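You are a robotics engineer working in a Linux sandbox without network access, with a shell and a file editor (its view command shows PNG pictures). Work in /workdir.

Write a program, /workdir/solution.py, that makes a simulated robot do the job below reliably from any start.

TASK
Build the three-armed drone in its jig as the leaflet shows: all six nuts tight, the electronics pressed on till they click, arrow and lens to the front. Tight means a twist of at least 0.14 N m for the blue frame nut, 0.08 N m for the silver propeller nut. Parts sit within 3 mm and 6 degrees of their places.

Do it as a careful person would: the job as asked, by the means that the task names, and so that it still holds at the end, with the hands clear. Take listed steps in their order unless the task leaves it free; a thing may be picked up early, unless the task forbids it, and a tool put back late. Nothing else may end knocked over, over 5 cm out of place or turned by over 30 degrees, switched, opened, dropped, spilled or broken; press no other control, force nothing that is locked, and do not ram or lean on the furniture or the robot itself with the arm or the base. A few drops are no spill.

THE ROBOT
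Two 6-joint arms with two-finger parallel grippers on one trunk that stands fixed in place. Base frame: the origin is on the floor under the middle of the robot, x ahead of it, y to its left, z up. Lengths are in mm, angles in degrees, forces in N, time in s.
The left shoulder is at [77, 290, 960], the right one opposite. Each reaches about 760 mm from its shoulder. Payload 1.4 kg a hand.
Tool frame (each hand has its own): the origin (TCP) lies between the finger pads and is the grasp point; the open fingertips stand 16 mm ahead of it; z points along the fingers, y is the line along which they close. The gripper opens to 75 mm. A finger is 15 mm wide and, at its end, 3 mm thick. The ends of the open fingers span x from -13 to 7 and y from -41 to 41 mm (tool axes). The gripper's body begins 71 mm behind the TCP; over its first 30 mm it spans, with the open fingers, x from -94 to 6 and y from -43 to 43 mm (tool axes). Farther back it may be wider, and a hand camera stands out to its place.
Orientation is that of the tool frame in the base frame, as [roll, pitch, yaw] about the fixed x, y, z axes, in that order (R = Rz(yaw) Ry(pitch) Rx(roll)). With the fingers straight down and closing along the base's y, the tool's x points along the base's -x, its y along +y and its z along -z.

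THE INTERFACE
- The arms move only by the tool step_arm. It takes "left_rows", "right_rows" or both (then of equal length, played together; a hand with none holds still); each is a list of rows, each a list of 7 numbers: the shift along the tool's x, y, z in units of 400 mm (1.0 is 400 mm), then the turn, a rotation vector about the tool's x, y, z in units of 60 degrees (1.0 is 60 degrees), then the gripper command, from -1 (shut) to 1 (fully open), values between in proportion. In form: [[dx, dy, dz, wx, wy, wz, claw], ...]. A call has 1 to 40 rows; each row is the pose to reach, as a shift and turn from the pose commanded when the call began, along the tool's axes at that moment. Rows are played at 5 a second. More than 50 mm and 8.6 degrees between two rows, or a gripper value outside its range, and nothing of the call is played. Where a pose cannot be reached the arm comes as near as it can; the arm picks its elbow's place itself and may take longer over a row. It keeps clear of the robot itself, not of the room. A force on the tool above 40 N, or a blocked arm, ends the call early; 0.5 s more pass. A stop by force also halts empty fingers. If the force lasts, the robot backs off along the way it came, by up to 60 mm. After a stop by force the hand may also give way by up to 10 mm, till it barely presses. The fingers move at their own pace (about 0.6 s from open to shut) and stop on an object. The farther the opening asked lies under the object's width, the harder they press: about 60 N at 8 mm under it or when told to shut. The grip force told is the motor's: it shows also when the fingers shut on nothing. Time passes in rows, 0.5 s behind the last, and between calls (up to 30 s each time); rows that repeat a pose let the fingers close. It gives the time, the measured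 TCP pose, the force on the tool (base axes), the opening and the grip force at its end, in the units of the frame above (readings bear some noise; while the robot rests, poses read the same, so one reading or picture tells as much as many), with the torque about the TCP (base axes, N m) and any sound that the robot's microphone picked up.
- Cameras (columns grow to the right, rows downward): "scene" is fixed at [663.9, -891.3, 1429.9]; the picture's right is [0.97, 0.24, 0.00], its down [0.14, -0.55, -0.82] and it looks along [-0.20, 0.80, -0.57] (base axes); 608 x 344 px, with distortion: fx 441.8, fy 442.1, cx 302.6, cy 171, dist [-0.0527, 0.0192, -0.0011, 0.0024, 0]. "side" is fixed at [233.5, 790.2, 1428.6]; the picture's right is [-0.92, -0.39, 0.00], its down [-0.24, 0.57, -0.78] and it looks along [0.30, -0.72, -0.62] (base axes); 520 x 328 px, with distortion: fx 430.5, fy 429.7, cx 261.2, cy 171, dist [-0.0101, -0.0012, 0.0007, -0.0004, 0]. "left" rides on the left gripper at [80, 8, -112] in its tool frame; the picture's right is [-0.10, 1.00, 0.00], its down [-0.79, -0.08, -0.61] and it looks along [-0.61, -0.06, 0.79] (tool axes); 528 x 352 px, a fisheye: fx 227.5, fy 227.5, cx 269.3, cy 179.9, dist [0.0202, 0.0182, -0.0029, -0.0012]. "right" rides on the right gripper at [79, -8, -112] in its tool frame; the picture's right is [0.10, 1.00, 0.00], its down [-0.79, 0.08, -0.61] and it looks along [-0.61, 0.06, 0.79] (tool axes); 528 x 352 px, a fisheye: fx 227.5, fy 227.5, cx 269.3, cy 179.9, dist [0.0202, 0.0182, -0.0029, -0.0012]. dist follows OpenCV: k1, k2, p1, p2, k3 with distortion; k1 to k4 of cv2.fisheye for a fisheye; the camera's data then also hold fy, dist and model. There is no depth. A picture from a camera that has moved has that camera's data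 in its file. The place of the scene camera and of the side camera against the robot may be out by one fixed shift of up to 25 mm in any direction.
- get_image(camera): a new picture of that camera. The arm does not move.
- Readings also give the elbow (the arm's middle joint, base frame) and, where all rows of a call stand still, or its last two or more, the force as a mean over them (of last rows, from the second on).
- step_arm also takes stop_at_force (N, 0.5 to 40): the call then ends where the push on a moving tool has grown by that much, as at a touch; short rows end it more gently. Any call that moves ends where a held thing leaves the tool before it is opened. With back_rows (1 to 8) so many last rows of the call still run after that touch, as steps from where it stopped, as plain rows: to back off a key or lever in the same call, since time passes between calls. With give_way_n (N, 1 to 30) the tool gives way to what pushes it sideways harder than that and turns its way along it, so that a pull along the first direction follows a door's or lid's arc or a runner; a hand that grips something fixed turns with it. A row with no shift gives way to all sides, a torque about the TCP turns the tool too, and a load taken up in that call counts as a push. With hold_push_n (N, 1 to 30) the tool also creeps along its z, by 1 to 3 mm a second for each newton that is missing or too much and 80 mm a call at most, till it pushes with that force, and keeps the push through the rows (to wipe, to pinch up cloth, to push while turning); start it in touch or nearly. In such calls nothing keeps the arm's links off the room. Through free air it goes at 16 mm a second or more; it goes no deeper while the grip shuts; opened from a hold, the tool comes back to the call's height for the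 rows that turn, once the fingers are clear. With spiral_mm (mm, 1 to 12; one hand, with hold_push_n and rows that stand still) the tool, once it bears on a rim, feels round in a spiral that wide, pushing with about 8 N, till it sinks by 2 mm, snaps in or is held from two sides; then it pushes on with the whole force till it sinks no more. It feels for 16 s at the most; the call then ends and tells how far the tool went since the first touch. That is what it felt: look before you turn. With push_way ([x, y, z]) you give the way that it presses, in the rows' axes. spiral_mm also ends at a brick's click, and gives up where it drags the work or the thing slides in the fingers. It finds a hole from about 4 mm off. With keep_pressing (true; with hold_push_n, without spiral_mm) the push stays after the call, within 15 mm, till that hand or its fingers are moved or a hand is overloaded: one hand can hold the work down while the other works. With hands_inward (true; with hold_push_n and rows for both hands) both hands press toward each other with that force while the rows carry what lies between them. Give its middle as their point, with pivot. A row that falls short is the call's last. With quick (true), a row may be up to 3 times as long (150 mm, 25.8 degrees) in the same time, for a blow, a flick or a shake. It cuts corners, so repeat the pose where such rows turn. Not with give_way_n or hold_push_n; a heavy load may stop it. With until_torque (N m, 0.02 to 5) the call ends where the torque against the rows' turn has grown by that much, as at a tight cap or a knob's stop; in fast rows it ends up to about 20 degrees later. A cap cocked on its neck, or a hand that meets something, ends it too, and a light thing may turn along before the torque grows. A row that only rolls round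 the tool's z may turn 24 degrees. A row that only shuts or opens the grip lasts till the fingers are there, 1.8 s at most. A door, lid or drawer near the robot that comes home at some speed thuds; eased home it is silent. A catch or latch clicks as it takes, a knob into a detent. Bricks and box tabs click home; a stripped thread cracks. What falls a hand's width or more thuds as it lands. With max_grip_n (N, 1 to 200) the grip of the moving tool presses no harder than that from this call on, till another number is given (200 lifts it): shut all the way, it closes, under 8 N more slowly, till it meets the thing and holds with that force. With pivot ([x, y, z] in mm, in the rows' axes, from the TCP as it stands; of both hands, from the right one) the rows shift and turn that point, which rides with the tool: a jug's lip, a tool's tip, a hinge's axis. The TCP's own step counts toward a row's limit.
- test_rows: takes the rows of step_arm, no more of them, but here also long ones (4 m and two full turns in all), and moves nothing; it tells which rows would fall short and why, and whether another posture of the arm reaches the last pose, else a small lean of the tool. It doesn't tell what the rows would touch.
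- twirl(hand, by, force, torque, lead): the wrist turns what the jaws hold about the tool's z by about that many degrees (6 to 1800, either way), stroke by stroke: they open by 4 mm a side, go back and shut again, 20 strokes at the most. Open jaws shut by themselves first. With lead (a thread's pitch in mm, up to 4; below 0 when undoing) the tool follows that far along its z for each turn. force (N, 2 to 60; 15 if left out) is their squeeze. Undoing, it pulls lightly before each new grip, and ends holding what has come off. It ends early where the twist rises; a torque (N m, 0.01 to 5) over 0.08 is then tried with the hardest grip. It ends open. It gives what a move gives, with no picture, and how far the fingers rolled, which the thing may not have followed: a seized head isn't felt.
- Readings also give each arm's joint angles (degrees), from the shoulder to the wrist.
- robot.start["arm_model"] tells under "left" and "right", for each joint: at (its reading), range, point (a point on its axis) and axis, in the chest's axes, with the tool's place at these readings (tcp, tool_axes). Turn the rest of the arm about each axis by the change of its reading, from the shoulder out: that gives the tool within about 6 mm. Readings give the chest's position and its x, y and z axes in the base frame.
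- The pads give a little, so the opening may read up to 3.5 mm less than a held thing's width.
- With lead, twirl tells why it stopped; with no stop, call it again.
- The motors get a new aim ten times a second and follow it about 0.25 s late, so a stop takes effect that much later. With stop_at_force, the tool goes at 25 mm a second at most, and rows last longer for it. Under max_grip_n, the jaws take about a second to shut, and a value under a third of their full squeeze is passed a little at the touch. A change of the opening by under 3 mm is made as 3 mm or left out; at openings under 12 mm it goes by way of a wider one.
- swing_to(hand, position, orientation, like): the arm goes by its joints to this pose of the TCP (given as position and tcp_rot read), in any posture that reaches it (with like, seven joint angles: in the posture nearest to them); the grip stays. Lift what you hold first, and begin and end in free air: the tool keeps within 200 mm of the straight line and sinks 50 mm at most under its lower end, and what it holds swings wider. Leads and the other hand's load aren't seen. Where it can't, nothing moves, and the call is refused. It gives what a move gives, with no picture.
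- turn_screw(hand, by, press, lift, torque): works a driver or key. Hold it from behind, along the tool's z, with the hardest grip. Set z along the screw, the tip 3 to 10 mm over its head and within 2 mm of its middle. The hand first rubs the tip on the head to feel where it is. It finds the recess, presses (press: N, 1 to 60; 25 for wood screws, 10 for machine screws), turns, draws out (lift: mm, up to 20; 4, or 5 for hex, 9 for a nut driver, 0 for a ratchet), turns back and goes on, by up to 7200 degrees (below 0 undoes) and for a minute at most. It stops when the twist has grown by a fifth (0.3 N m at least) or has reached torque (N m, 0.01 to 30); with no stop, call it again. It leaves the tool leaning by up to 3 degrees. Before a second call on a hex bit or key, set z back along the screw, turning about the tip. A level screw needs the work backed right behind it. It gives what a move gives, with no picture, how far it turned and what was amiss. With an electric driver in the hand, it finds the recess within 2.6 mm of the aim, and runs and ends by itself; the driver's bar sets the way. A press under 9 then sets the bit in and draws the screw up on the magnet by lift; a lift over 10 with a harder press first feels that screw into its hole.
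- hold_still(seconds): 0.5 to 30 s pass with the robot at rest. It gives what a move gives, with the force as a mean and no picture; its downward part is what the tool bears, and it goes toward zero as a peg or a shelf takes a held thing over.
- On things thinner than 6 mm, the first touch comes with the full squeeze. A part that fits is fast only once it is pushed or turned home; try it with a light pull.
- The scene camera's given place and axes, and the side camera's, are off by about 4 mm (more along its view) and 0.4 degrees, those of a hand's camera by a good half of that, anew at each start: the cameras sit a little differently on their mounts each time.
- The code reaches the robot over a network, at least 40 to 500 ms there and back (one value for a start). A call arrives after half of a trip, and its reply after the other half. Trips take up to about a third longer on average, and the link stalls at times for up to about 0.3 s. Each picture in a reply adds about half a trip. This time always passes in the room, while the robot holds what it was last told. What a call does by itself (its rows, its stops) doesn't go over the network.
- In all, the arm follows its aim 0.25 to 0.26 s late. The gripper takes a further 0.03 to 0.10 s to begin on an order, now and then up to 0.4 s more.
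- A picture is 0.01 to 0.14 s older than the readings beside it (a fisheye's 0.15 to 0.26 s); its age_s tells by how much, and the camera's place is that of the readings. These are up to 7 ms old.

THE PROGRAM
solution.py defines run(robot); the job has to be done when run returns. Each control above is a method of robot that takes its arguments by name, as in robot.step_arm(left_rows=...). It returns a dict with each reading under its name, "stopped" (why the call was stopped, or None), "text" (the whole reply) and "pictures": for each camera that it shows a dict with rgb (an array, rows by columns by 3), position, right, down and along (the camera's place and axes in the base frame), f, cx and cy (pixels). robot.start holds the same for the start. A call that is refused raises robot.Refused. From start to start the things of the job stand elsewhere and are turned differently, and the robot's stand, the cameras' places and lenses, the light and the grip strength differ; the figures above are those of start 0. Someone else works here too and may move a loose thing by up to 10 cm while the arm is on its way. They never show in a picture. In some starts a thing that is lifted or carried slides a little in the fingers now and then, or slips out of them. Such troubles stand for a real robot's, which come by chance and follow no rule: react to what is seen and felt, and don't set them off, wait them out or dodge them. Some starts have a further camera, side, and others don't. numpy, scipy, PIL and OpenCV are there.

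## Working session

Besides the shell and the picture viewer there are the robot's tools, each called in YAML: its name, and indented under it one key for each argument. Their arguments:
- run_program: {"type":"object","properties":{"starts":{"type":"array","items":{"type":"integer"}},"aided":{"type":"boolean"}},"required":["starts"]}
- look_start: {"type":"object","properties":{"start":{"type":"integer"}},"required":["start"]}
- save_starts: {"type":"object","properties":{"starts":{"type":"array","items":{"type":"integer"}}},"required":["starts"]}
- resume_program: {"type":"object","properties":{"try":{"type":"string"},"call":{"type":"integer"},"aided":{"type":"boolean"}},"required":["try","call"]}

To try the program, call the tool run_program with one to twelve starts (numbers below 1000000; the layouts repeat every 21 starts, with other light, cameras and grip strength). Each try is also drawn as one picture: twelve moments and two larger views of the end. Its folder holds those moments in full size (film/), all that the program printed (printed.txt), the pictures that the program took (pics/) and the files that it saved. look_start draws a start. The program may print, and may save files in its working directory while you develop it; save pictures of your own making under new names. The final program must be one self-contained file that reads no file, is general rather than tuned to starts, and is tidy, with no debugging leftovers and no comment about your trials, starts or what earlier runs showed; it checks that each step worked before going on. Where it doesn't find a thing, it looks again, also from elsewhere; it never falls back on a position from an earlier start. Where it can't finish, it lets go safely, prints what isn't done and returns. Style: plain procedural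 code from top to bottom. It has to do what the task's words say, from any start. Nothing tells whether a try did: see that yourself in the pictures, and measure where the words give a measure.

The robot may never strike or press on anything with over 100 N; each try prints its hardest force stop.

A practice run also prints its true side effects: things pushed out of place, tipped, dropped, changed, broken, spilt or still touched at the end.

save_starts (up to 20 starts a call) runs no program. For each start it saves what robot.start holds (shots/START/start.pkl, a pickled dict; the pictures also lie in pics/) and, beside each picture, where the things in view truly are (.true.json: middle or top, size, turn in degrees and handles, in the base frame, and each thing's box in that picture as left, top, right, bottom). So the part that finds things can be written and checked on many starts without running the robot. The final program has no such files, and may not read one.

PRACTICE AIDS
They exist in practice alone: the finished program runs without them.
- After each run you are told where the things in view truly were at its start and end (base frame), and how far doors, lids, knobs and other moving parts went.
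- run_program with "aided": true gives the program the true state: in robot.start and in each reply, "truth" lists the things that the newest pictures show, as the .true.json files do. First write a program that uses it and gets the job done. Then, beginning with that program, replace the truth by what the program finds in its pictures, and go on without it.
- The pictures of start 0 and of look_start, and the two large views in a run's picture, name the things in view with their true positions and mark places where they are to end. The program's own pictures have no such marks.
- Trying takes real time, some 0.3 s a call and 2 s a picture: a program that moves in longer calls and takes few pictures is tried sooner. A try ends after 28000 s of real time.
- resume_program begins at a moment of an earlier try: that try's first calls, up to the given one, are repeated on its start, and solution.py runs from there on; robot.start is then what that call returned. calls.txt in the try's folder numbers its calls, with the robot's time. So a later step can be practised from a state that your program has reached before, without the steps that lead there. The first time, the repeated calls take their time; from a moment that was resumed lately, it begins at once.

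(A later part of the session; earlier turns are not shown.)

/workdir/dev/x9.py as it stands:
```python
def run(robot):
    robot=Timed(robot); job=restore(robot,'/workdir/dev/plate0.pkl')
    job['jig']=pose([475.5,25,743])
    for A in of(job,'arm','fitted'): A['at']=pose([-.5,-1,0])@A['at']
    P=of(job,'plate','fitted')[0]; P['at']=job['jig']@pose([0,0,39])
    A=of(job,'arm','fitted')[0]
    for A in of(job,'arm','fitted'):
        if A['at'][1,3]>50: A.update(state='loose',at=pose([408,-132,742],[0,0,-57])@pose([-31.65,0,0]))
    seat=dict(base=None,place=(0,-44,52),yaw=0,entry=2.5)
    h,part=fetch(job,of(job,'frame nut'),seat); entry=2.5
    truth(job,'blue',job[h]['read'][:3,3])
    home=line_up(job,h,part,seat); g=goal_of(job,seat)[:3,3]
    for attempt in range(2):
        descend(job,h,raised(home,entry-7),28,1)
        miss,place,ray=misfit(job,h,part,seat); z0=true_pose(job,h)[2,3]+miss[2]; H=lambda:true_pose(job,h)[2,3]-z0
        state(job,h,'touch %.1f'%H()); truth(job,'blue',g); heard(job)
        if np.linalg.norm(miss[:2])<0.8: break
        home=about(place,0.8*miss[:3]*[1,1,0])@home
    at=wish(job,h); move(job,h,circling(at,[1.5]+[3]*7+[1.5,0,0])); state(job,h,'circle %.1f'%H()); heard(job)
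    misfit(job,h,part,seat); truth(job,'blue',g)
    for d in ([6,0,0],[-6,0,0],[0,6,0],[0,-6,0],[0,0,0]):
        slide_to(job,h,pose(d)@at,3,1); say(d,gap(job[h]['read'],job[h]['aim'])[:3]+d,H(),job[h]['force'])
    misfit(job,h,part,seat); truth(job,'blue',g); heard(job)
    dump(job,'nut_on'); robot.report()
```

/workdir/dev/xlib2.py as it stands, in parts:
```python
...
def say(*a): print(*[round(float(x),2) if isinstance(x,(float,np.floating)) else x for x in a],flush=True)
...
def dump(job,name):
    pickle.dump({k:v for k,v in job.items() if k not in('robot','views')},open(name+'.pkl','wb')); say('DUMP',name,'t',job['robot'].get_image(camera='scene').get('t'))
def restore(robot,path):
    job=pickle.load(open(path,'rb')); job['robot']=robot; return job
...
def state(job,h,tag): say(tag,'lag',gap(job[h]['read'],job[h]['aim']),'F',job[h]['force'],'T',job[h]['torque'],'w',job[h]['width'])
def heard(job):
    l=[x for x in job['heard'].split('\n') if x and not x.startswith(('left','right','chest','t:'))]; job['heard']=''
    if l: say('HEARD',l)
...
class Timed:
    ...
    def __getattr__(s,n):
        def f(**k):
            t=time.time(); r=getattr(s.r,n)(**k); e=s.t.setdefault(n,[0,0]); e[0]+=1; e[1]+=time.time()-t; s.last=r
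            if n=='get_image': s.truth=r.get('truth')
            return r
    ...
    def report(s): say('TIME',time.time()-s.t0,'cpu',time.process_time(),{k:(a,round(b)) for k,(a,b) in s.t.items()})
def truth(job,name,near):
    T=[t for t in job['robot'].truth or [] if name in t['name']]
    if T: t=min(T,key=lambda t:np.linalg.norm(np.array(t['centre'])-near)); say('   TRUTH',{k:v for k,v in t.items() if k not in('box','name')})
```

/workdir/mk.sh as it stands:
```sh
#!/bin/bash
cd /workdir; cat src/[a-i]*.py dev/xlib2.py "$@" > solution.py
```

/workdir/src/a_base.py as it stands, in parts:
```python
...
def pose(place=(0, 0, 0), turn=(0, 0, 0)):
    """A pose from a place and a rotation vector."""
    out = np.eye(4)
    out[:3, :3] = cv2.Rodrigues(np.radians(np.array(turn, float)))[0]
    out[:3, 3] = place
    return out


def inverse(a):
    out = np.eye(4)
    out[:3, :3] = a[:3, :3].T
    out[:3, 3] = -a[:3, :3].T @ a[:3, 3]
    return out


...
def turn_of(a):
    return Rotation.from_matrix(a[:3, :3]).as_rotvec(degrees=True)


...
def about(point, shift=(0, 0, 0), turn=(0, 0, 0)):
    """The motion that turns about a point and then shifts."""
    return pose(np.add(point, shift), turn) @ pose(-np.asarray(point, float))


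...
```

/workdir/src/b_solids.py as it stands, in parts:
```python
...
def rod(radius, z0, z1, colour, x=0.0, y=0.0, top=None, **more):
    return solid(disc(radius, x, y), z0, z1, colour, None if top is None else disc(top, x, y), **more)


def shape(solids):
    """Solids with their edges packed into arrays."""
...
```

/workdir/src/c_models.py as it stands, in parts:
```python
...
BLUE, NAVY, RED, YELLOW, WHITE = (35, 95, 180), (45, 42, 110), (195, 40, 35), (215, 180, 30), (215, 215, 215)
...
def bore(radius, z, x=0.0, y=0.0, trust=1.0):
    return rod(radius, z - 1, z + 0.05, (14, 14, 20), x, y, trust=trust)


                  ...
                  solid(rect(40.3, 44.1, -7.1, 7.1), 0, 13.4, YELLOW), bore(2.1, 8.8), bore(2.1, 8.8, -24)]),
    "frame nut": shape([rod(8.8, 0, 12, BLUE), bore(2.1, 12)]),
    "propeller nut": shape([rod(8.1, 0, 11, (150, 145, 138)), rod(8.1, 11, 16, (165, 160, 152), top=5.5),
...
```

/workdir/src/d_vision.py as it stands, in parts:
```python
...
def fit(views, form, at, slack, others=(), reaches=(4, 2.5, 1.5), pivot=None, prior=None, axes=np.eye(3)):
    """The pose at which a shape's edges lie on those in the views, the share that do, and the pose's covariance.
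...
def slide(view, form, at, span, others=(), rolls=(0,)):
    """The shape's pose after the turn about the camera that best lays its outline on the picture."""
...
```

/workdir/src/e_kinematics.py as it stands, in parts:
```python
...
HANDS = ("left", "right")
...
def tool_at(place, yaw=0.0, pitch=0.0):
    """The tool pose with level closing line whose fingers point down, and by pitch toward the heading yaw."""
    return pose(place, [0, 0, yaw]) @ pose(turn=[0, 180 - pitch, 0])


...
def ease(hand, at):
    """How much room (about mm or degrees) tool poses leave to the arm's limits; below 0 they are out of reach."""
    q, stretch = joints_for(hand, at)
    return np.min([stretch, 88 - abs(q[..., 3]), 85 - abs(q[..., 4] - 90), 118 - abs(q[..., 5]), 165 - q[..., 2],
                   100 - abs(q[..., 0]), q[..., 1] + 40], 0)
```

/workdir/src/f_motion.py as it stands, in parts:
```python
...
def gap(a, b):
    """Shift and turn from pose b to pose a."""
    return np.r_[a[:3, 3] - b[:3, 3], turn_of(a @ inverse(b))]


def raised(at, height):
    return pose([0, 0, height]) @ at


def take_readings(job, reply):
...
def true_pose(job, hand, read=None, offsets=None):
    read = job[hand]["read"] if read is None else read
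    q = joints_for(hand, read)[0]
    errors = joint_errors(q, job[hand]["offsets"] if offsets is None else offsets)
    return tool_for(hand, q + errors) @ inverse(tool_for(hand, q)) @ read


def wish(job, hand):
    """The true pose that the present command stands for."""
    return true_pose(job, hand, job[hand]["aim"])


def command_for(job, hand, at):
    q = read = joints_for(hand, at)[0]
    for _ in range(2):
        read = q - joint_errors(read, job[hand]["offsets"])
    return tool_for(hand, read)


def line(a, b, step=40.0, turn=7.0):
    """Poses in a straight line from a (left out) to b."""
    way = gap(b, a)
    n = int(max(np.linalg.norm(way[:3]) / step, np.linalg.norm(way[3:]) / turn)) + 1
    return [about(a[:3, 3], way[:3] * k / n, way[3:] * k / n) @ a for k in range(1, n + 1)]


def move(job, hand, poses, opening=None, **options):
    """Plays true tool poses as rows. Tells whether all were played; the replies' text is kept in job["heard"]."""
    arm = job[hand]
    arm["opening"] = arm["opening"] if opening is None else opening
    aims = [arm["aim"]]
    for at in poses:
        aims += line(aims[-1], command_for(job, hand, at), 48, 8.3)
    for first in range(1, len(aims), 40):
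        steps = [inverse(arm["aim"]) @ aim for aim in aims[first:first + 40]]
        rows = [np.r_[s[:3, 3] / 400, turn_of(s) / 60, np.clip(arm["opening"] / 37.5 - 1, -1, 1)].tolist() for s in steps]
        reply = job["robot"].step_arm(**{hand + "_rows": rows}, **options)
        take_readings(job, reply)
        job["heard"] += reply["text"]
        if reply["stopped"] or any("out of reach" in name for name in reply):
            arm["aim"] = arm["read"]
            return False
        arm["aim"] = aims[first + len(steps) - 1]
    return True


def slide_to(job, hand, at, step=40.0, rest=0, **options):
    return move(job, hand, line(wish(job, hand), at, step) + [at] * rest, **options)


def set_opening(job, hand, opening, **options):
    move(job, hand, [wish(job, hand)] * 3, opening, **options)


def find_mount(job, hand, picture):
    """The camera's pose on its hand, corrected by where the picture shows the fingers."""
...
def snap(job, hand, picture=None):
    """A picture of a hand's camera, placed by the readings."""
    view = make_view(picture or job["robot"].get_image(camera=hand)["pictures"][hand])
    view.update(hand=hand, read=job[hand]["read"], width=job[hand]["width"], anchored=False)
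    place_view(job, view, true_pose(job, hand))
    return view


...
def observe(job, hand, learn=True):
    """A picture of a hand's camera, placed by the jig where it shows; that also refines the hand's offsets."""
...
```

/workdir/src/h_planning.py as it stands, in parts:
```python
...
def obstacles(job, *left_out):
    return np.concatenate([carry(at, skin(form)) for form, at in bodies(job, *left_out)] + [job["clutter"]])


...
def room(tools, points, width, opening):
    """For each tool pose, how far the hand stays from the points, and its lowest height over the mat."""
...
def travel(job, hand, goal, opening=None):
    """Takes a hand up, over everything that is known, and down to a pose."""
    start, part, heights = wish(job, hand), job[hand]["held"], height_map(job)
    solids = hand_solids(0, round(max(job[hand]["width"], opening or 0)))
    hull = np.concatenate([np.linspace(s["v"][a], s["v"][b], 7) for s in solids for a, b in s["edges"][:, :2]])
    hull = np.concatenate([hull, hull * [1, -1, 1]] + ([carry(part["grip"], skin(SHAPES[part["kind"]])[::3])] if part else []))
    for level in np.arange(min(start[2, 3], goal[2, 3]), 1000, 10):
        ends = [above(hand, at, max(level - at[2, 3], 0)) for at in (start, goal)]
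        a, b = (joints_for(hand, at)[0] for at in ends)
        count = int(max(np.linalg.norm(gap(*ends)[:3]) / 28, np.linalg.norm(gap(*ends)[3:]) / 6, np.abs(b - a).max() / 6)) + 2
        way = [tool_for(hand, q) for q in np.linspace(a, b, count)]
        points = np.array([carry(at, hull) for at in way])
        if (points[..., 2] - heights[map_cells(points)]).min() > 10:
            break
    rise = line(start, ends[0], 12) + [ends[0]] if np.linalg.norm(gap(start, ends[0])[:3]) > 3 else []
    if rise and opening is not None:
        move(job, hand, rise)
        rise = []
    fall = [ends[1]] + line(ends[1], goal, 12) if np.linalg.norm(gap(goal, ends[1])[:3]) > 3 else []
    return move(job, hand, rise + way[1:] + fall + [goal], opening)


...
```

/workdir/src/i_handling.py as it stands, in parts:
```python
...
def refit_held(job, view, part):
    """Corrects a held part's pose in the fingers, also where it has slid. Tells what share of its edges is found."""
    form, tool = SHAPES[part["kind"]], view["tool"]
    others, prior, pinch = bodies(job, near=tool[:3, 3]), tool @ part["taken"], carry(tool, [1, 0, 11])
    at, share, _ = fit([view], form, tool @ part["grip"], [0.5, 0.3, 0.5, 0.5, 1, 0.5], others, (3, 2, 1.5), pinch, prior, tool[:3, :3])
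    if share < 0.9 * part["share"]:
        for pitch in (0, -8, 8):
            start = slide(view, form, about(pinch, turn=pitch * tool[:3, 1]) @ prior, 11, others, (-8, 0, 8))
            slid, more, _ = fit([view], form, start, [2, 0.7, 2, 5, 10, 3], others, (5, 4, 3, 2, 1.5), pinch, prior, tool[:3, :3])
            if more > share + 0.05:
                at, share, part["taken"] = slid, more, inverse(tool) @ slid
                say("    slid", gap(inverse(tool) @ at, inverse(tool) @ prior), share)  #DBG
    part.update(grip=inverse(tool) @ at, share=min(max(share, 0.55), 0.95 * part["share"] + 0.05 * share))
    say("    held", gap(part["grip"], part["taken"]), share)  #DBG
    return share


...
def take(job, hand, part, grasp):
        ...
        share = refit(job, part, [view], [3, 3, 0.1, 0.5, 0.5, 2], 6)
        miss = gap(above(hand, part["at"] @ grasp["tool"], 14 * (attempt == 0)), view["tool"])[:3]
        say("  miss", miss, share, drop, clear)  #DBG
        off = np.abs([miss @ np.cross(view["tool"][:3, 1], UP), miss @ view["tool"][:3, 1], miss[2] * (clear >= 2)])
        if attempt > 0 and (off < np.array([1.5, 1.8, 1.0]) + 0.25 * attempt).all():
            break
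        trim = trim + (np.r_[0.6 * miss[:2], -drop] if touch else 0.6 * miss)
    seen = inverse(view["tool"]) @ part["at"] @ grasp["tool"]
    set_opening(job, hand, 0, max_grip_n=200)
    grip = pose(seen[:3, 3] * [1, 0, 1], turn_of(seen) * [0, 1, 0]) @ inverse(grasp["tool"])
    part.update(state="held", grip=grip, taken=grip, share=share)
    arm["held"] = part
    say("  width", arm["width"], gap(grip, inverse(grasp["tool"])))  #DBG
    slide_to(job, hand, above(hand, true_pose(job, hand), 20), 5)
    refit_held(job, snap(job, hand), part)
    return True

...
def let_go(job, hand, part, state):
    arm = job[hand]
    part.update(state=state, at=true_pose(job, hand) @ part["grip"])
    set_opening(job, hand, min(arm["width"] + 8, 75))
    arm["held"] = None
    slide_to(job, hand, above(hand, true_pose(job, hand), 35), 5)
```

View /tmp/a.png

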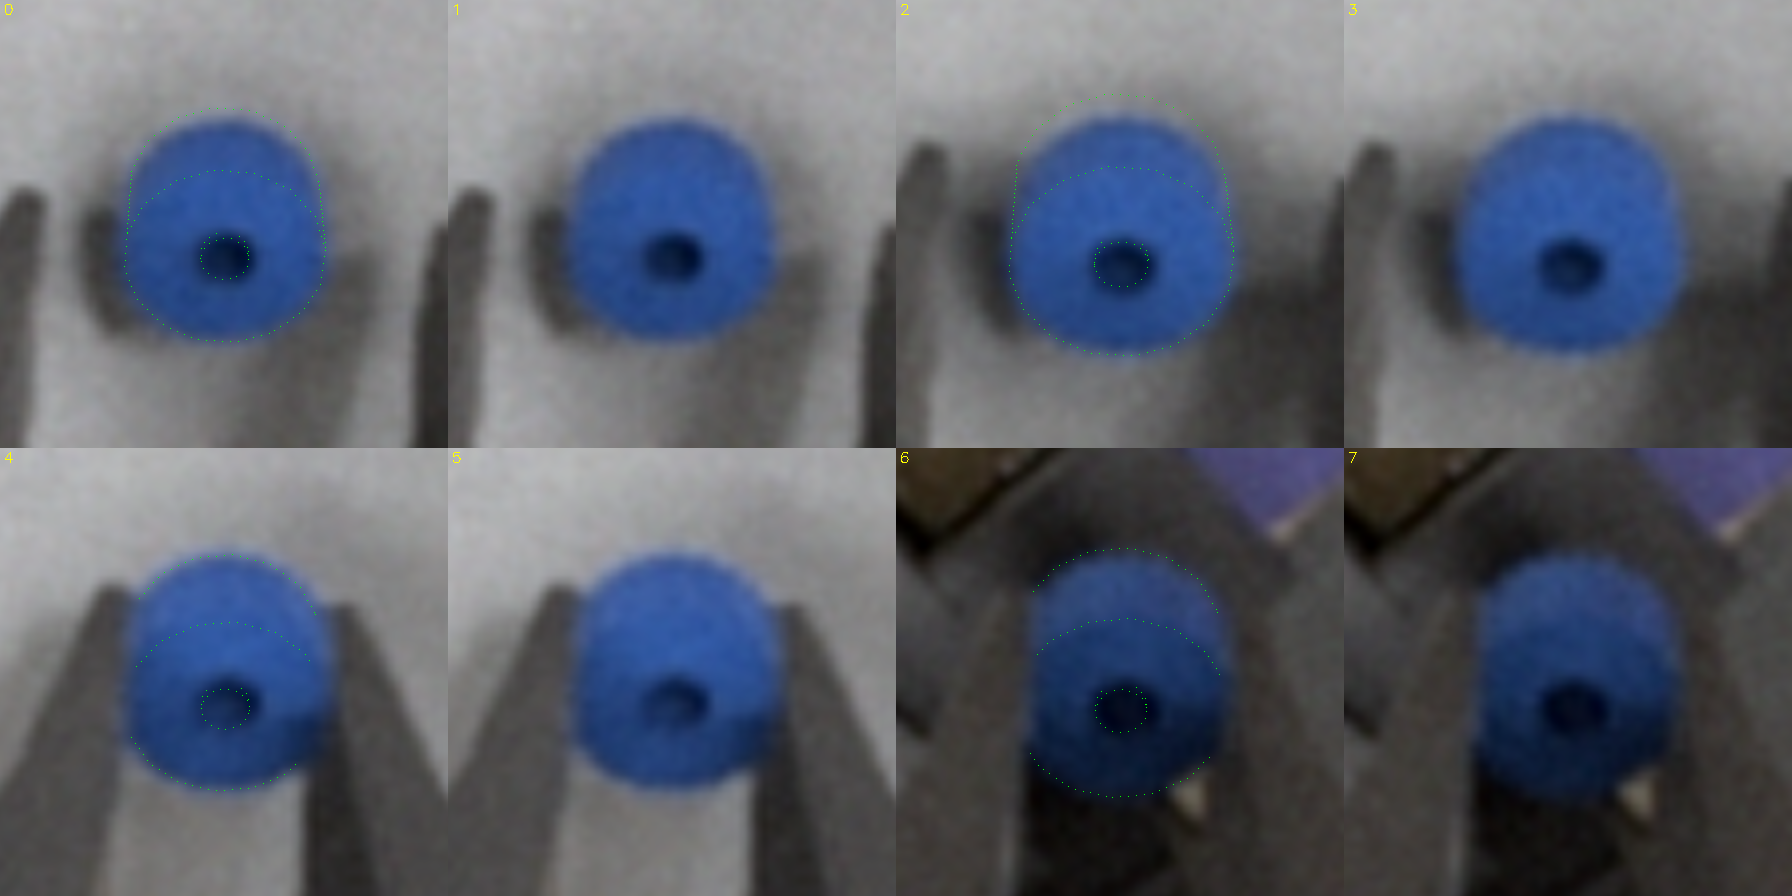

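```bash
cd /workdir && python3 - <<'E'
s=open('src/i_handling.py').read()
s=s.replace('''        for pitch in (0, -8, 8):
            start = slide(view, form, about(pinch, turn=pitch * tool[:3, 1]) @ prior, 11, others, (-8, 0, 8))
            slid, more, _ = fit([view], form, start, [2, 0.7, 2, 5, 10, 3], others, (5, 4, 3, 2, 1.5), pinch, prior, tool[:3, :3])
            if more > share + 0.05:
''','''        for pitch, turns, gain in ((0, [0.5, 1.5, 0.5], 0.06), (0, [5, 10, 3], 0.15), (-10, [5, 10, 3], 0.15), (10, [5, 10, 3], 0.15)):
            start = slide(view, form, about(pinch, turn=pitch * tool[:3, 1]) @ prior, 11, others)
            slid, more, _ = fit([view], form, start, [1.2, 0.7, 1.2, *turns], others, (5, 4, 3, 2, 1.5), pinch, prior, tool[:3, :3])
            if more > share + gain:
''')
open('src/i_handling.py','w').write(s)
s=open('src/c_models.py').read()
s=s.replace('shape([rod(8.8, 0, 12, BLUE), bore(2.1, 12)])','shape([rod(8.6, 0.7, 11.8, BLUE), rod(7, 0, 0.7, BLUE, trust=0), bore(2.3, 11.8)])')
open('src/c_models.py','w').write(s)
s=open('dev/x9.py').read()
a=s.index("    at=wish(job,h); move")
s=s[:a].replace("if np.linalg.norm(miss[:2])<0.8","if H()<0")+'''    dump(job,'nut_on')
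    for kw in (dict(by=180,force=15,lead=1),dict(by=360,force=15,lead=1),dict(by=1800,force=15,lead=1,torque=0.2)):
        r=robot.twirl(hand=h,**kw); take_readings(job,r); job['heard']+=r['text']; say(kw,r['t'],H(),[k for k in r if not k.startswith(HANDS)]); heard(job)
        job[h]['aim']=job[h]['read']; job[h]['held']=None; snap(job,h); truth(job,'blue',g); say(gap(true_pose(job,h),np.eye(4)))
    robot.report()
'''
open('dev/x9.py','w').write(s)
E
./mk.sh dev/x9.py
```

```text
(no output)
```

resume_program:
  try: "013_start0"
  call: 125
  aided: true

```text
start 0: the program ran to its end; ended at 283 s after 26 calls; force stops 0; side effects: tc nut1 is still touched; tc deck is still touched; picture: runs/017_start0/film.png
truly, at the start (base frame, mm): motor arm middle [349.0, -254.0, 764.0], turned -105.0 degrees; orange propeller middle [556.0, -216.0, 746.0], turned 111.0 degrees; motor arm middle [423.0, -230.0, 764.0], turned -88.0 degrees; orange propeller middle [608.0, -314.0, 746.0], turned -2.0 degrees; motor arm middle [469.0, -222.0, 764.0], turned -90.0 degrees; orange propeller middle [489.0, -362.0, 744.0], turned -12.0 degrees; upper frame plate middle [711.0, 297.0, 760.0], turned -105.0 degrees; blue frame nut middle [425.0, 155.0, 748.0], turned -6.0 degrees; blue frame nut middle [338.0, 118.0, 748.0], turned -95.0 degrees; blue frame nut middle [363.0, 173.0, 748.0], turned -94.0 degrees; silver propeller nut middle [536.0, -98.0, 751.0], turned -99.0 degrees; silver propeller nut middle [568.0, -138.0, 751.0], turned 36.0 degrees; silver propeller nut middle [678.0, 97.0, 751.0], turned 160.0 degrees; flight controller middle [410.0, 349.0, 749.0], turned 18.0 degrees; flight battery middle [443.0, 225.0, 751.0], turned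 -77.0 degrees; nose camera middle [348.0, -105.0, 752.0], turned 141.0 degrees
truly, at the end (base frame, mm): motor arm middle [475.0, -51.0, 795.0], turned -91.0 degrees; orange propeller middle [556.0, -216.0, 746.0], turned 111.0 degrees; motor arm middle [408.0, -132.0, 764.0], turned -57.0 degrees; orange propeller middle [608.0, -314.0, 746.0], turned -2.0 degrees; motor arm middle [571.0, 24.0, 795.0], turned -2.0 degrees; orange propeller middle [489.0, -362.0, 744.0], turned -12.0 degrees; upper frame plate middle [466.0, 25.0, 800.0], turned -89.0 degrees; blue frame nut middle [425.0, 155.0, 748.0], turned -6.0 degrees; blue frame nut middle [475.0, -19.0, 797.0], turned 49.0 degrees; blue frame nut middle [363.0, 173.0, 748.0], turned -94.0 degrees; silver propeller nut middle [536.0, -98.0, 751.0], turned -99.0 degrees; silver propeller nut middle [568.0, -138.0, 751.0], turned 36.0 degrees; silver propeller nut middle [678.0, 97.0, 751.0], turned 160.0 degrees; flight controller middle [410.0, 349.0, 749.0], turned 18.0 degrees; flight battery middle [443.0, 225.0, 751.0], turned -77.0 degrees; nose camera middle [348.0, -105.0, 752.0], turned 141.0 degrees
PLAN frame nut right 2.88 (0, 0, 0, 7.5)
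take frame nut right (0, 0, 0, 7.5) 0.9 [339.36 119.61 741.76   0.17  -0.1  -95.49]
  miss [ 1.57 -1.75 -1.66] 0.8 None -0.49
  miss [-1.62 -0.58 -0.48] 0.64 -1.6 -0.49
  width 16.8 [ 0.89  0.    0.47 -0.   -0.32  0.  ]
    held [-0.02  0.13  0.02  0.08  0.11 -0.  ] 0.53
   TRUTH {'centre': [337.0, 117.0, 762.0], 'size': [18.0, 18.0, 12.0], 'yaw': -122.0, 'tilt': 0, 'foot_top_z': [756.0, 768.0]}
    held [-0.25  0.1  -0.11  0.02 -0.25  0.  ] 0.67
  misfit [  0.72  -1.23 -10.15  -0.6    0.05   0.  ] True
    held [-0.35  0.21 -0.21 -0.05 -0.32  0.03] 0.74
  misfit [ 2.54  0.92 -5.54  0.38 -0.45  0.  ] True
    held [-0.21  0.06 -0.06 -0.11 -0.21  0.01] 0.65
  misfit [-0.04  0.47 -6.64  0.63 -0.26  0.  ] True
    held [-0.17  0.13 -0.33 -0.05 -0.14  0.03] 0.79
  misfit [-0.15  0.28  3.59  0.13  0.34 -0.  ] True
touch -3.6 lag [-0.49  1.    3.72  0.2   0.1  -0.07] F [-0.5 -0.3 -0.2] T [ 0.03  0.02 -0.03] w 16.8
   TRUTH {'centre': [476.0, -19.0, 798.0], 'size': [18.0, 18.0, 12.0], 'yaw': 49.0, 'tilt': 1, 'foot_top_z': [792.0, 804.0]}
DUMP nut_on t None
{'by': 180, 'force': 15, 'lead': 1} 278.5 -4.58 ['stopped', 'text', 't', 'chest position', 'chest axes', 'fingers rolled', 'strokes', 'truth', 'pictures']
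HEARD ['fingers rolled: 0.0', 'strokes: 0', 'stopped: the arm has no room for the strokes']
   TRUTH {'centre': [475.0, -19.0, 797.0], 'size': [18.0, 18.0, 12.0], 'yaw': 49.0, 'tilt': 0, 'foot_top_z': [791.0, 803.0]}
[474.11 -16.93 806.54 166.06 -69.09   0.53]
{'by': 360, 'force': 15, 'lead': 1} 280.6 -4.58 ['stopped', 'text', 't', 'chest position', 'chest axes', 'fingers rolled', 'strokes', 'truth', 'pictures']
HEARD ['fingers rolled: 0.0', 'strokes: 0', 'stopped: the arm has no room for the strokes']
   TRUTH {'centre': [475.0, -19.0, 797.0], 'size': [18.0, 18.0, 12.0], 'yaw': 49.0, 'tilt': 0, 'foot_top_z': [791.0, 803.0]}
[474.41 -17.43 806.54 166.   -69.24   0.53]
{'by': 1800, 'force': 15, 'lead': 1, 'torque': 0.2} 282.8 -4.68 ['stopped', 'text', 't', 'chest position', 'chest axes', 'fingers rolled', 'strokes', 'truth', 'pictures']
HEARD ['fingers rolled: 0.0', 'strokes: 0', 'stopped: the arm has no room for the strokes']
   TRUTH {'centre': [475.0, -19.0, 797.0], 'size': [18.0, 18.0, 12.0], 'yaw': 49.0, 'tilt': 0, 'foot_top_z': [791.0, 803.0]}
[474.71 -17.74 806.44 166.08 -69.28   0.58]
TIME 44.84 cpu 1.51 {'step_arm': (11, 27), 'get_image': (12, 10), 'twirl': (3, 6)}
```

```bash
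cd /workdir; head -22 $(ls -d runs/* | tail -1)/printed.txt
```

```text
PLAN frame nut right 2.88 (0, 0, 0, 7.5)
take frame nut right (0, 0, 0, 7.5) 0.9 [339.36 119.61 741.76   0.17  -0.1  -95.49]
  miss [ 1.57 -1.75 -1.66] 0.8 None -0.49
  miss [-1.62 -0.58 -0.48] 0.64 -1.6 -0.49
  width 16.8 [ 0.89  0.    0.47 -0.   -0.32  0.  ]
    held [-0.02  0.13  0.02  0.08  0.11 -0.  ] 0.53
   TRUTH {'centre': [337.0, 117.0, 762.0], 'size': [18.0, 18.0, 12.0], 'yaw': -122.0, 'tilt': 0, 'foot_top_z': [756.0, 768.0]}
    held [-0.25  0.1  -0.11  0.02 -0.25  0.  ] 0.67
  misfit [  0.72  -1.23 -10.15  -0.6    0.05   0.  ] True
    held [-0.35  0.21 -0.21 -0.05 -0.32  0.03] 0.74
  misfit [ 2.54  0.92 -5.54  0.38 -0.45  0.  ] True
    held [-0.21  0.06 -0.06 -0.11 -0.21  0.01] 0.65
  misfit [-0.04  0.47 -6.64  0.63 -0.26  0.  ] True
    held [-0.17  0.13 -0.33 -0.05 -0.14  0.03] 0.79
  misfit [-0.15  0.28  3.59  0.13  0.34 -0.  ] True
touch -3.6 lag [-0.49  1.    3.72  0.2   0.1  -0.07] F [-0.5 -0.3 -0.2] T [ 0.03  0.02 -0.03] w 16.8
   TRUTH {'centre': [476.0, -19.0, 798.0], 'size': [18.0, 18.0, 12.0], 'yaw': 49.0, 'tilt': 1, 'foot_top_z': [792.0, 804.0]}
DUMP nut_on t None
{'by': 180, 'force': 15, 'lead': 1} 278.5 -4.58 ['stopped', 'text', 't', 'chest position', 'chest axes', 'fingers rolled', 'strokes', 'truth', 'pictures']
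HEARD ['fingers rolled: 0.0', 'strokes: 0', 'stopped: the arm has no room for the strokes']
   TRUTH {'centre': [475.0, -19.0, 797.0], 'size': [18.0, 18.0, 12.0], 'yaw': 49.0, 'tilt': 0, 'foot_top_z': [791.0, 803.0]}
[474.11 -16.93 806.54 166.06 -69.09   0.53]
```

```bash
cd /workdir && tail -12 runs/017_start0/calls.txt | tr '\n' ';'; cp runs/017_start0/nut_on.pkl dev/nut_on.pkl; sed -i "s/if n=='get_image': s.truth=r.get('truth')/s.truth=r.get('truth') or s.truth/" dev/xlib2.py; cat > dev/x11.py <<'E'
def run(robot):
    robot=Timed(robot); job=restore(robot,'/workdir/dev/nut_on.pkl'); h='right'; part=job[h]['held']; g=np.array([475.5,-19,797.])
    v=observe(job,h); c=(v['tool']@part['grip'])[:3,3]; say('c',c, gap(v['tool'],true_pose(job,h)))
    slide_to(job,h,raised(wish(job,h),-6),2,1); state(job,h,'push'); truth(job,'blue',g)
    c=(true_pose(job,h)@part['grip'])[:3,3]; say('c',c)
    pts=obstacles(job,part); best=(0,)
    T=lambda yaw,pitch,z=0: tool_at(c+[0,0,7+z],yaw,pitch)@pose([-1-3*np.sin(np.radians(pitch)),0,4-16])
    for pitch in (0,10,15,20,25,30):
        Y=np.arange(-120,160,5); TT=np.array([T(y,pitch) for y in Y]); ok=(ease(h,TT)>8)&(room(TT,pts,17,27)[0]>2)
        say(pitch,Y[ok])
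    set_opening(job,h,27); truth(job,'blue',g)
    pitch=20; y0,y1=80,0
    slide_to(job,h,T(y0,pitch)); z=0
    for k in range(14):
        A=[T(y,pitch,z-2.5) for y in np.linspace(y0,y1,11)]
        move(job,h,[A[0]]*3,0,max_grip_n=15); t0=job[h]['torque'].copy(); w=job[h]['width']; truth(job,'blue',g)
        move(job,h,A[1:]); state(job,h,'stroke %d t %.1f w0 %.1f T0 %.2f'%(k,robot.last['t'],w,t0[2])); heard(job)
        move(job,h,[A[-1]]*2+A[::-1],27)
        Tn=min([t for t in robot.truth if 'blue' in t['name']],key=lambda t:np.linalg.norm(np.array(t['centre'])-g)); z=Tn['centre'][2]-6-c[2]+1
        if k%4==0: snap(job,h)
    dump(job,'turned'); robot.report()
E
./mk.sh dev/x11.py
```

```text
140 269.4 s get_image;141 272.4 s step_arm;142 272.5 s get_image;143 276.2 s step_arm;144 276.2 s get_image;145 276.4 s get_image;146 278.5 s twirl;147 278.5 s get_image;148 280.6 s twirl;149 280.7 s get_image;150 282.8 s twirl;151 282.8 s get_image;
```

resume_program:
  try: "017_start0"
  call: 145
  aided: true

```text
start 0: the program ran to its end; ended at 391 s after 51 calls; force stops 0; side effects: none; picture: runs/018_start0/film.png
truly, at the start (base frame, mm): motor arm middle [349.0, -254.0, 764.0], turned -105.0 degrees; orange propeller middle [556.0, -216.0, 746.0], turned 111.0 degrees; motor arm middle [423.0, -230.0, 764.0], turned -88.0 degrees; orange propeller middle [608.0, -314.0, 746.0], turned -2.0 degrees; motor arm middle [469.0, -222.0, 764.0], turned -90.0 degrees; orange propeller middle [489.0, -362.0, 744.0], turned -12.0 degrees; upper frame plate middle [711.0, 297.0, 760.0], turned -105.0 degrees; blue frame nut middle [425.0, 155.0, 748.0], turned -6.0 degrees; blue frame nut middle [338.0, 118.0, 748.0], turned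 -95.0 degrees; blue frame nut middle [363.0, 173.0, 748.0], turned -94.0 degrees; silver propeller nut middle [536.0, -98.0, 751.0], turned -99.0 degrees; silver propeller nut middle [568.0, -138.0, 751.0], turned 36.0 degrees; silver propeller nut middle [678.0, 97.0, 751.0], turned 160.0 degrees; flight controller middle [410.0, 349.0, 749.0], turned 18.0 degrees; flight battery middle [443.0, 225.0, 751.0], turned -77.0 degrees; nose camera middle [348.0, -105.0, 752.0], turned 141.0 degrees
truly, at the end (base frame, mm): motor arm middle [474.0, -52.0, 795.0], turned -92.0 degrees; orange propeller middle [556.0, -216.0, 746.0], turned 111.0 degrees; motor arm middle [408.0, -132.0, 764.0], turned -57.0 degrees; orange propeller middle [608.0, -314.0, 746.0], turned -2.0 degrees; motor arm middle [571.0, 23.0, 795.0], turned -2.0 degrees; orange propeller middle [489.0, -362.0, 744.0], turned -12.0 degrees; upper frame plate middle [467.0, 26.0, 800.0], turned -90.0 degrees; blue frame nut middle [425.0, 155.0, 748.0], turned -6.0 degrees; blue frame nut middle [476.0, -19.0, 794.0], turned 40.0 degrees; blue frame nut middle [363.0, 173.0, 748.0], turned -94.0 degrees; silver propeller nut middle [536.0, -98.0, 751.0], turned -99.0 degrees; silver propeller nut middle [568.0, -138.0, 751.0], turned 36.0 degrees; silver propeller nut middle [678.0, 97.0, 751.0], turned 160.0 degrees; flight controller middle [410.0, 349.0, 749.0], turned 18.0 degrees; flight battery middle [443.0, 225.0, 751.0], turned -77.0 degrees; nose camera middle [348.0, -105.0, 752.0], turned 141.0 degrees
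, 'yaw': 111.0, 'tilt': 0, 'foot_top_z': [790.0, 802.0]}
stroke 4 t 316.0 w0 16.8 T0 0.01 lag [ 0.04  0.12  0.03  0.21 -0.3   0.22] F [-0.2 -1.2  0.5] T [-0.06  0.02  0.04] w 16.8
   TRUTH {'centre': [475.0, -19.0, 796.0], 'size': [18.0, 18.0, 12.0], 'yaw': 30.0, 'tilt': 0, 'foot_top_z': [790.0, 802.0]}
stroke 5 t 323.8 w0 17.2 T0 0.02 lag [ 0.24  0.22  1.23  0.4  -0.4   0.38] F [-0.6 -1.3  0.9] T [-0.01 -0.02  0.08] w 17.2
   TRUTH {'centre': [476.0, -19.0, 796.0], 'size': [18.0, 18.0, 12.0], 'yaw': -49.0, 'tilt': 0, 'foot_top_z': [790.0, 802.0]}
stroke 6 t 331.7 w0 17.2 T0 -0.01 lag [-1.56  0.62 -1.27  0.2   0.3   0.42] F [-2.8 -2.5 -0.4] T [0.01 0.01 0.04] w 17.2
   TRUTH {'centre': [475.0, -19.0, 795.0], 'size': [18.0, 18.0, 12.0], 'yaw': -128.0, 'tilt': 0, 'foot_top_z': [789.0, 801.0]}
stroke 7 t 339.5 w0 16.5 T0 -0.04 lag [-0.46  0.22 -0.07  0.39 -0.    0.28] F [0.2 1.1 0.7] T [-0.03 -0.01  0.05] w 16.2
   TRUTH {'centre': [475.0, -19.0, 795.0], 'size': [18.0, 18.0, 12.0], 'yaw': 155.0, 'tilt': 0, 'foot_top_z': [789.0, 801.0]}
stroke 8 t 347.6 w0 16.5 T0 0.02 lag [-1.26 -0.18 -1.27  0.29  0.4   0.25] F [-1.3 -0.9 -0.8] T [-0.04 -0.02  0.06] w 16.5
   TRUTH {'centre': [475.0, -19.0, 795.0], 'size': [18.0, 18.0, 12.0], 'yaw': 75.0, 'tilt': 0, 'foot_top_z': [789.0, 801.0]}
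stroke 9 t 355.7 w0 17.2 T0 0.02 lag [-0.36 -1.48 -0.47  0.39  0.3   0.28] F [-3.2 -1.8 -0.3] T [-0.04 -0.03 -0.03] w 17.2
   TRUTH {'centre': [476.0, -19.0, 795.0], 'size': [18.0, 18.0, 12.0], 'yaw': -5.0, 'tilt': 0, 'foot_top_z': [789.0, 801.0]}
stroke 10 t 363.7 w0 17.2 T0 0.03 lag [-0.36 -0.58  0.83  0.3   0.1   0.15] F [1.  0.7 0.3] T [-0.09  0.04 -0.01] w 17.2
   TRUTH {'centre': [475.0, -19.0, 795.0], 'size': [18.0, 18.0, 12.0], 'yaw': -82.0, 'tilt': 0, 'foot_top_z': [789.0, 801.0]}
stroke 11 t 371.6 w0 16.5 T0 -0.02 lag [ 0.84 -0.38  0.93  0.49 -0.3   0.32] F [-0.6 -1.4 -0.5] T [-0.02 -0.04  0.06] w 16.2
   TRUTH {'centre': [476.0, -20.0, 795.0], 'size': [18.0, 18.0, 12.0], 'yaw': -159.0, 'tilt': 0, 'foot_top_z': [789.0, 801.0]}
stroke 12 t 379.3 w0 16.8 T0 0.03 lag [ 0.14  0.02  1.63  0.4  -0.3   0.48] F [-0.2  0.   1.6] T [-0.01  0.01  0.03] w 16.8
   TRUTH {'centre': [476.0, -19.0, 794.0], 'size': [18.0, 18.0, 12.0], 'yaw': 120.0, 'tilt': 0, 'foot_top_z': [788.0, 800.0]}
stroke 13 t 387.2 w0 17.2 T0 0.00 lag [-0.57 -0.18  0.44  0.3   0.3   0.35] F [-1.3 -0.8 -0.6] T [0.02 0.01 0.04] w 17.2
DUMP turned t None
TIME 128.52 cpu 1.18 {'get_image': (6, 5), 'step_arm': (45, 123)}
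```

```bash
cd /workdir; sed "s/'size': [^]]*\], //" $(ls -d runs/* | tail -1)/printed.txt | head -36
```

```text
c [475.33 -19.28 791.04] [-0.84 -0.1  -0.75  0.03 -0.52 -0.08]
push lag [-0.41  1.19  9.13  0.42  0.03 -0.17] F [2.5 2.1 3.1] T [ 0.03  0.24 -0.02] w 16.8
   TRUTH {'centre': [476.0, -19.0, 797.0], 'yaw': 49.0, 'tilt': 0, 'foot_top_z': [791.0, 803.0]}
c [476.13 -18.94 791.18]
0 [-80 -75 -70 -65 -60 -55 -50 -45 -40 -35 105 110 115 120 125 130 135 140 145]
10 [-75 -70 -65 -60 -55 -50 -45 -40 -35 -30 -25 -20 -15 -10  -5   0   5  10  15  20  25  30  35  40  45  50  55  60  65  70  75  80  85  90  95 100 105 110 115 120 125 130 135 140 145]
15 [-75 -70 -65 -60 -55 -50 -45 -40 -35 -30 -25 -20 -15 -10  -5   0   5  10  15  20  25  30  35  40  45  50  55  60  65  70  75  80  85  90  95 100 105 110 115 120 125 130 135 140]
20 [-70 -65 -60 -55 -50 -45 -40 -35 -30 -25 -20 -15 -10  -5   0   5  10  15  20  25  30  35  40  45  50  55  60  65  70  75  80  85  90  95 100 105 110 115 120 125 130 135]
25 [-60 -55 -50 -45 -40 -35 -30 -25 -20 -15 -10  -5   0   5  10  15  20  25  30  35  40  45  50  55  60  65  70  75  80  85  90  95 100 105 110 115 120 125 130]
30 [-60 -55 -50 -45 -40 -35 -30 -25 -20 -15 -10  -5   0   5  10  15  20  25  30  35  40  45  50  55  60  65  70  75  80  85  90  95 100 105 110 115 120 125]
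   TRUTH {'centre': [476.0, -19.0, 797.0], 'yaw': 49.0, 'tilt': 0, 'foot_top_z': [791.0, 803.0]}
   TRUTH {'centre': [475.0, -19.0, 797.0], 'yaw': 48.0, 'tilt': 0, 'foot_top_z': [791.0, 803.0]}
stroke 0 t 285.5 w0 19.5 T0 0.01 lag [-0.56  0.52 -1.54  0.11  0.2   0.28] F [-0.8 -1.1  0.2] T [-0.03 -0.01  0.01] w 16.5
   TRUTH {'centre': [475.0, -19.0, 797.0], 'yaw': -15.0, 'tilt': 0, 'foot_top_z': [791.0, 803.0]}
stroke 1 t 293.1 w0 17.2 T0 -0.02 lag [-1.76 -0.17 -2.37  0.3   0.2   0.45] F [ 0.  -0.3  0.2] T [-0.02  0.    0.02] w 17.2
   TRUTH {'centre': [475.0, -19.0, 796.0], 'yaw': -94.0, 'tilt': 0, 'foot_top_z': [790.0, 802.0]}
stroke 2 t 300.6 w0 17.2 T0 -0.04 lag [-1.26 -0.58  0.03  0.3   0.1   0.45] F [-0.4 -1.   0.3] T [-0.04  0.    0.04] w 17.2
   TRUTH {'centre': [476.0, -19.0, 796.0], 'yaw': -172.0, 'tilt': 0, 'foot_top_z': [790.0, 802.0]}
stroke 3 t 308.1 w0 16.2 T0 -0.01 lag [ 0.74 -1.08  0.23  0.3  -0.    0.25] F [ 0.  -0.3  0. ] T [-0.02 -0.05  0.03] w 16.2
   TRUTH {'centre': [476.0, -19.0, 796.0], 'yaw': 111.0, 'tilt': 0, 'foot_top_z': [790.0, 802.0]}
stroke 4 t 316.0 w0 16.8 T0 0.01 lag [ 0.04  0.12  0.03  0.21 -0.3   0.22] F [-0.2 -1.2  0.5] T [-0.06  0.02  0.04] w 16.8
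   TRUTH {'centre': [475.0, -19.0, 796.0], 'yaw': 30.0, 'tilt': 0, 'foot_top_z': [790.0, 802.0]}
stroke 5 t 323.8 w0 17.2 T0 0.02 lag [ 0.24  0.22  1.23  0.4  -0.4   0.38] F [-0.6 -1.3  0.9] T [-0.01 -0.02  0.08] w 17.2
   TRUTH {'centre': [476.0, -19.0, 796.0], 'yaw': -49.0, 'tilt': 0, 'foot_top_z': [790.0, 802.0]}
stroke 6 t 331.7 w0 17.2 T0 -0.01 lag [-1.56  0.62 -1.27  0.2   0.3   0.42] F [-2.8 -2.5 -0.4] T [0.01 0.01 0.04] w 17.2
   TRUTH {'centre': [475.0, -19.0, 795.0], 'yaw': -128.0, 'tilt': 0, 'foot_top_z': [789.0, 801.0]}
stroke 7 t 339.5 w0 16.5 T0 -0.04 lag [-0.46  0.22 -0.07  0.39 -0.    0.28] F [0.2 1.1 0.7] T [-0.03 -0.01  0.05] w 16.2
   TRUTH {'centre': [475.0, -19.0, 795.0], 'yaw': 155.0, 'tilt': 0, 'foot_top_z': [789.0, 801.0]}
stroke 8 t 347.6 w0 16.5 T0 0.02 lag [-1.26 -0.18 -1.27  0.29  0.4   0.25] F [-1.3 -0.9 -0.8] T [-0.04 -0.02  0.06] w 16.5
   TRUTH {'centre': [475.0, -19.0, 795.0], 'yaw': 75.0, 'tilt': 0, 'foot_top_z': [789.0, 801.0]}
stroke 9 t 355.7 w0 17.2 T0 0.02 lag [-0.36 -1.48 -0.47  0.39  0.3   0.28] F [-3.2 -1.8 -0.3] T [-0.04 -0.03 -0.03] w 17.2
   TRUTH {'centre': [476.0, -19.0, 795.0], 'yaw': -5.0, 'tilt': 0, 'foot_top_z': [789.0, 801.0]}
stroke 10 t 363.7 w0 17.2 T0 0.03 lag [-0.36 -0.58  0.83  0.3   0.1   0.15] F [1.  0.7 0.3] T [-0.09  0.04 -0.01] w 17.2
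   TRUTH {'centre': [475.0, -19.0, 795.0], 'yaw': -82.0, 'tilt': 0, 'foot_top_z': [789.0, 801.0]}
stroke 11 t 371.6 w0 16.5 T0 -0.02 lag [ 0.84 -0.38  0.93  0.49 -0.3   0.32] F [-0.6 -1.4 -0.5] T [-0.02 -0.04  0.06] w 16.2
   TRUTH {'centre': [476.0, -20.0, 795.0], 'yaw': -159.0, 'tilt': 0, 'foot_top_z': [789.0, 801.0]}
```

```bash
cd /workdir && tail -1 runs/018_start0/calls.txt; cp runs/018_start0/turned.pkl dev/turned.pkl; python3 - <<'E'
s=open('src/f_motion.py').read()
a=s.index('def move('); b=s.index('def slide_to')
s=s[:a]+'''def move(job, hand, way, **options):
    """Plays a way of true tool poses as rows; a number in it sets the opening. Tells whether all rows were played."""
    arm = job[hand]
    aims, longest = [(arm["aim"], arm["opening"])], 3 if options.get("quick") else 1
    for step in way:
        aim, opening = aims[-1]
        aims += [(at, opening) for at in line(aim, command_for(job, hand, step), 48 * longest, 8.3 * longest)
                 ] if np.ndim(step) else [(aim, step)]
    for first in range(1, len(aims), 40):
        steps = [(inverse(arm["aim"]) @ aim, opening) for aim, opening in aims[first:first + 40]]
        rows = [np.r_[at[:3, 3] / 400, turn_of(at) / 60, np.clip(opening / 37.5 - 1, -1, 1)].tolist() for at, opening in steps]
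        reply = job["robot"].step_arm(**{hand + "_rows": rows}, **options)
        take_readings(job, reply)
        job["heard"] += reply["text"] + "\\n"
        arm["aim"], arm["opening"] = aims[first + len(steps) - 1]
        if reply["stopped"] or any("out of reach" in name for name in reply):
            arm["aim"] = arm["read"]
            return False
    return True


'''+s[b:]
s=s.replace('''def set_opening(job, hand, opening, **options):
    move(job, hand, [wish(job, hand)] * 3, opening, **options)


''','')
open('src/f_motion.py','w').write(s)
s=open('src/h_planning.py').read()
s=s.replace('''    if rise and opening is not None:
        move(job, hand, rise)
        rise = []
''','').replace("    return move(job, hand, rise + way[1:] + fall + [goal], opening)","    return move(job, hand, rise + ([] if opening is None else [opening]) + way[1:] + fall + [goal])")
open('src/h_planning.py','w').write(s)
s=open('src/i_handling.py').read()
s=s.replace("set_opening(job, hand, 0, max_grip_n=200)","move(job, hand, [0, 0], max_grip_n=200)").replace('set_opening(job, hand, min(arm["width"] + 8, 75))','move(job, hand, [min(arm["width"] + 8, 75)] * 2)')
open('src/i_handling.py','w').write(s)
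E
cat > dev/x12.py <<'E'
def run(robot):
    robot=Timed(robot); job=restore(robot,'/workdir/dev/turned.pkl'); h='right'; g=np.array([475.5,-19,794.]); job[h]['held']=None
    c=np.array([475.7,-19,786.5]); snap(job,h)
    T=lambda yaw,pitch,z=0: tool_at(c+[0,0,7+z],yaw,pitch)@pose([-1-3*np.sin(np.radians(pitch)),0,4-16])
    pitch=12; y0,y1=130,-60
    move(job,h,[T(y,pitch) for y in np.linspace(80,y0,7)])
    for k in range(12):
        n=(13,11,9)[min(k//3,2)]
        A=[T(y,pitch) for y in np.linspace(y0,y1,n)]
        t=robot.last['t']
        move(job,h,[0]+A[1:],quick=True,max_grip_n=12); state(job,h,'stroke %d t %.1f'%(k,robot.last['t']-t)); heard(job); truth(job,'blue',g)
        move(job,h,[28]+A[::-1][1:],quick=True); state(job,h,'   back t %.1f'%(robot.last['t']-t))
        if k==7: dump(job,'near')
    for grip in (20,30,45,200):
        A=[T(y,pitch) for y in np.linspace(y0,y0-60,13)]
        move(job,h,[0,0],max_grip_n=grip); state(job,h,'grip %d'%grip)
        for i in range(0,12,3):
            move(job,h,A[i+1:i+4]); state(job,h,'  turn'); heard(job); truth(job,'blue',g)
        move(job,h,[28]+A[::-2][1:])
    robot.report()
E
./mk.sh dev/x12.py
```

```text
196 390.7 s get_image
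```

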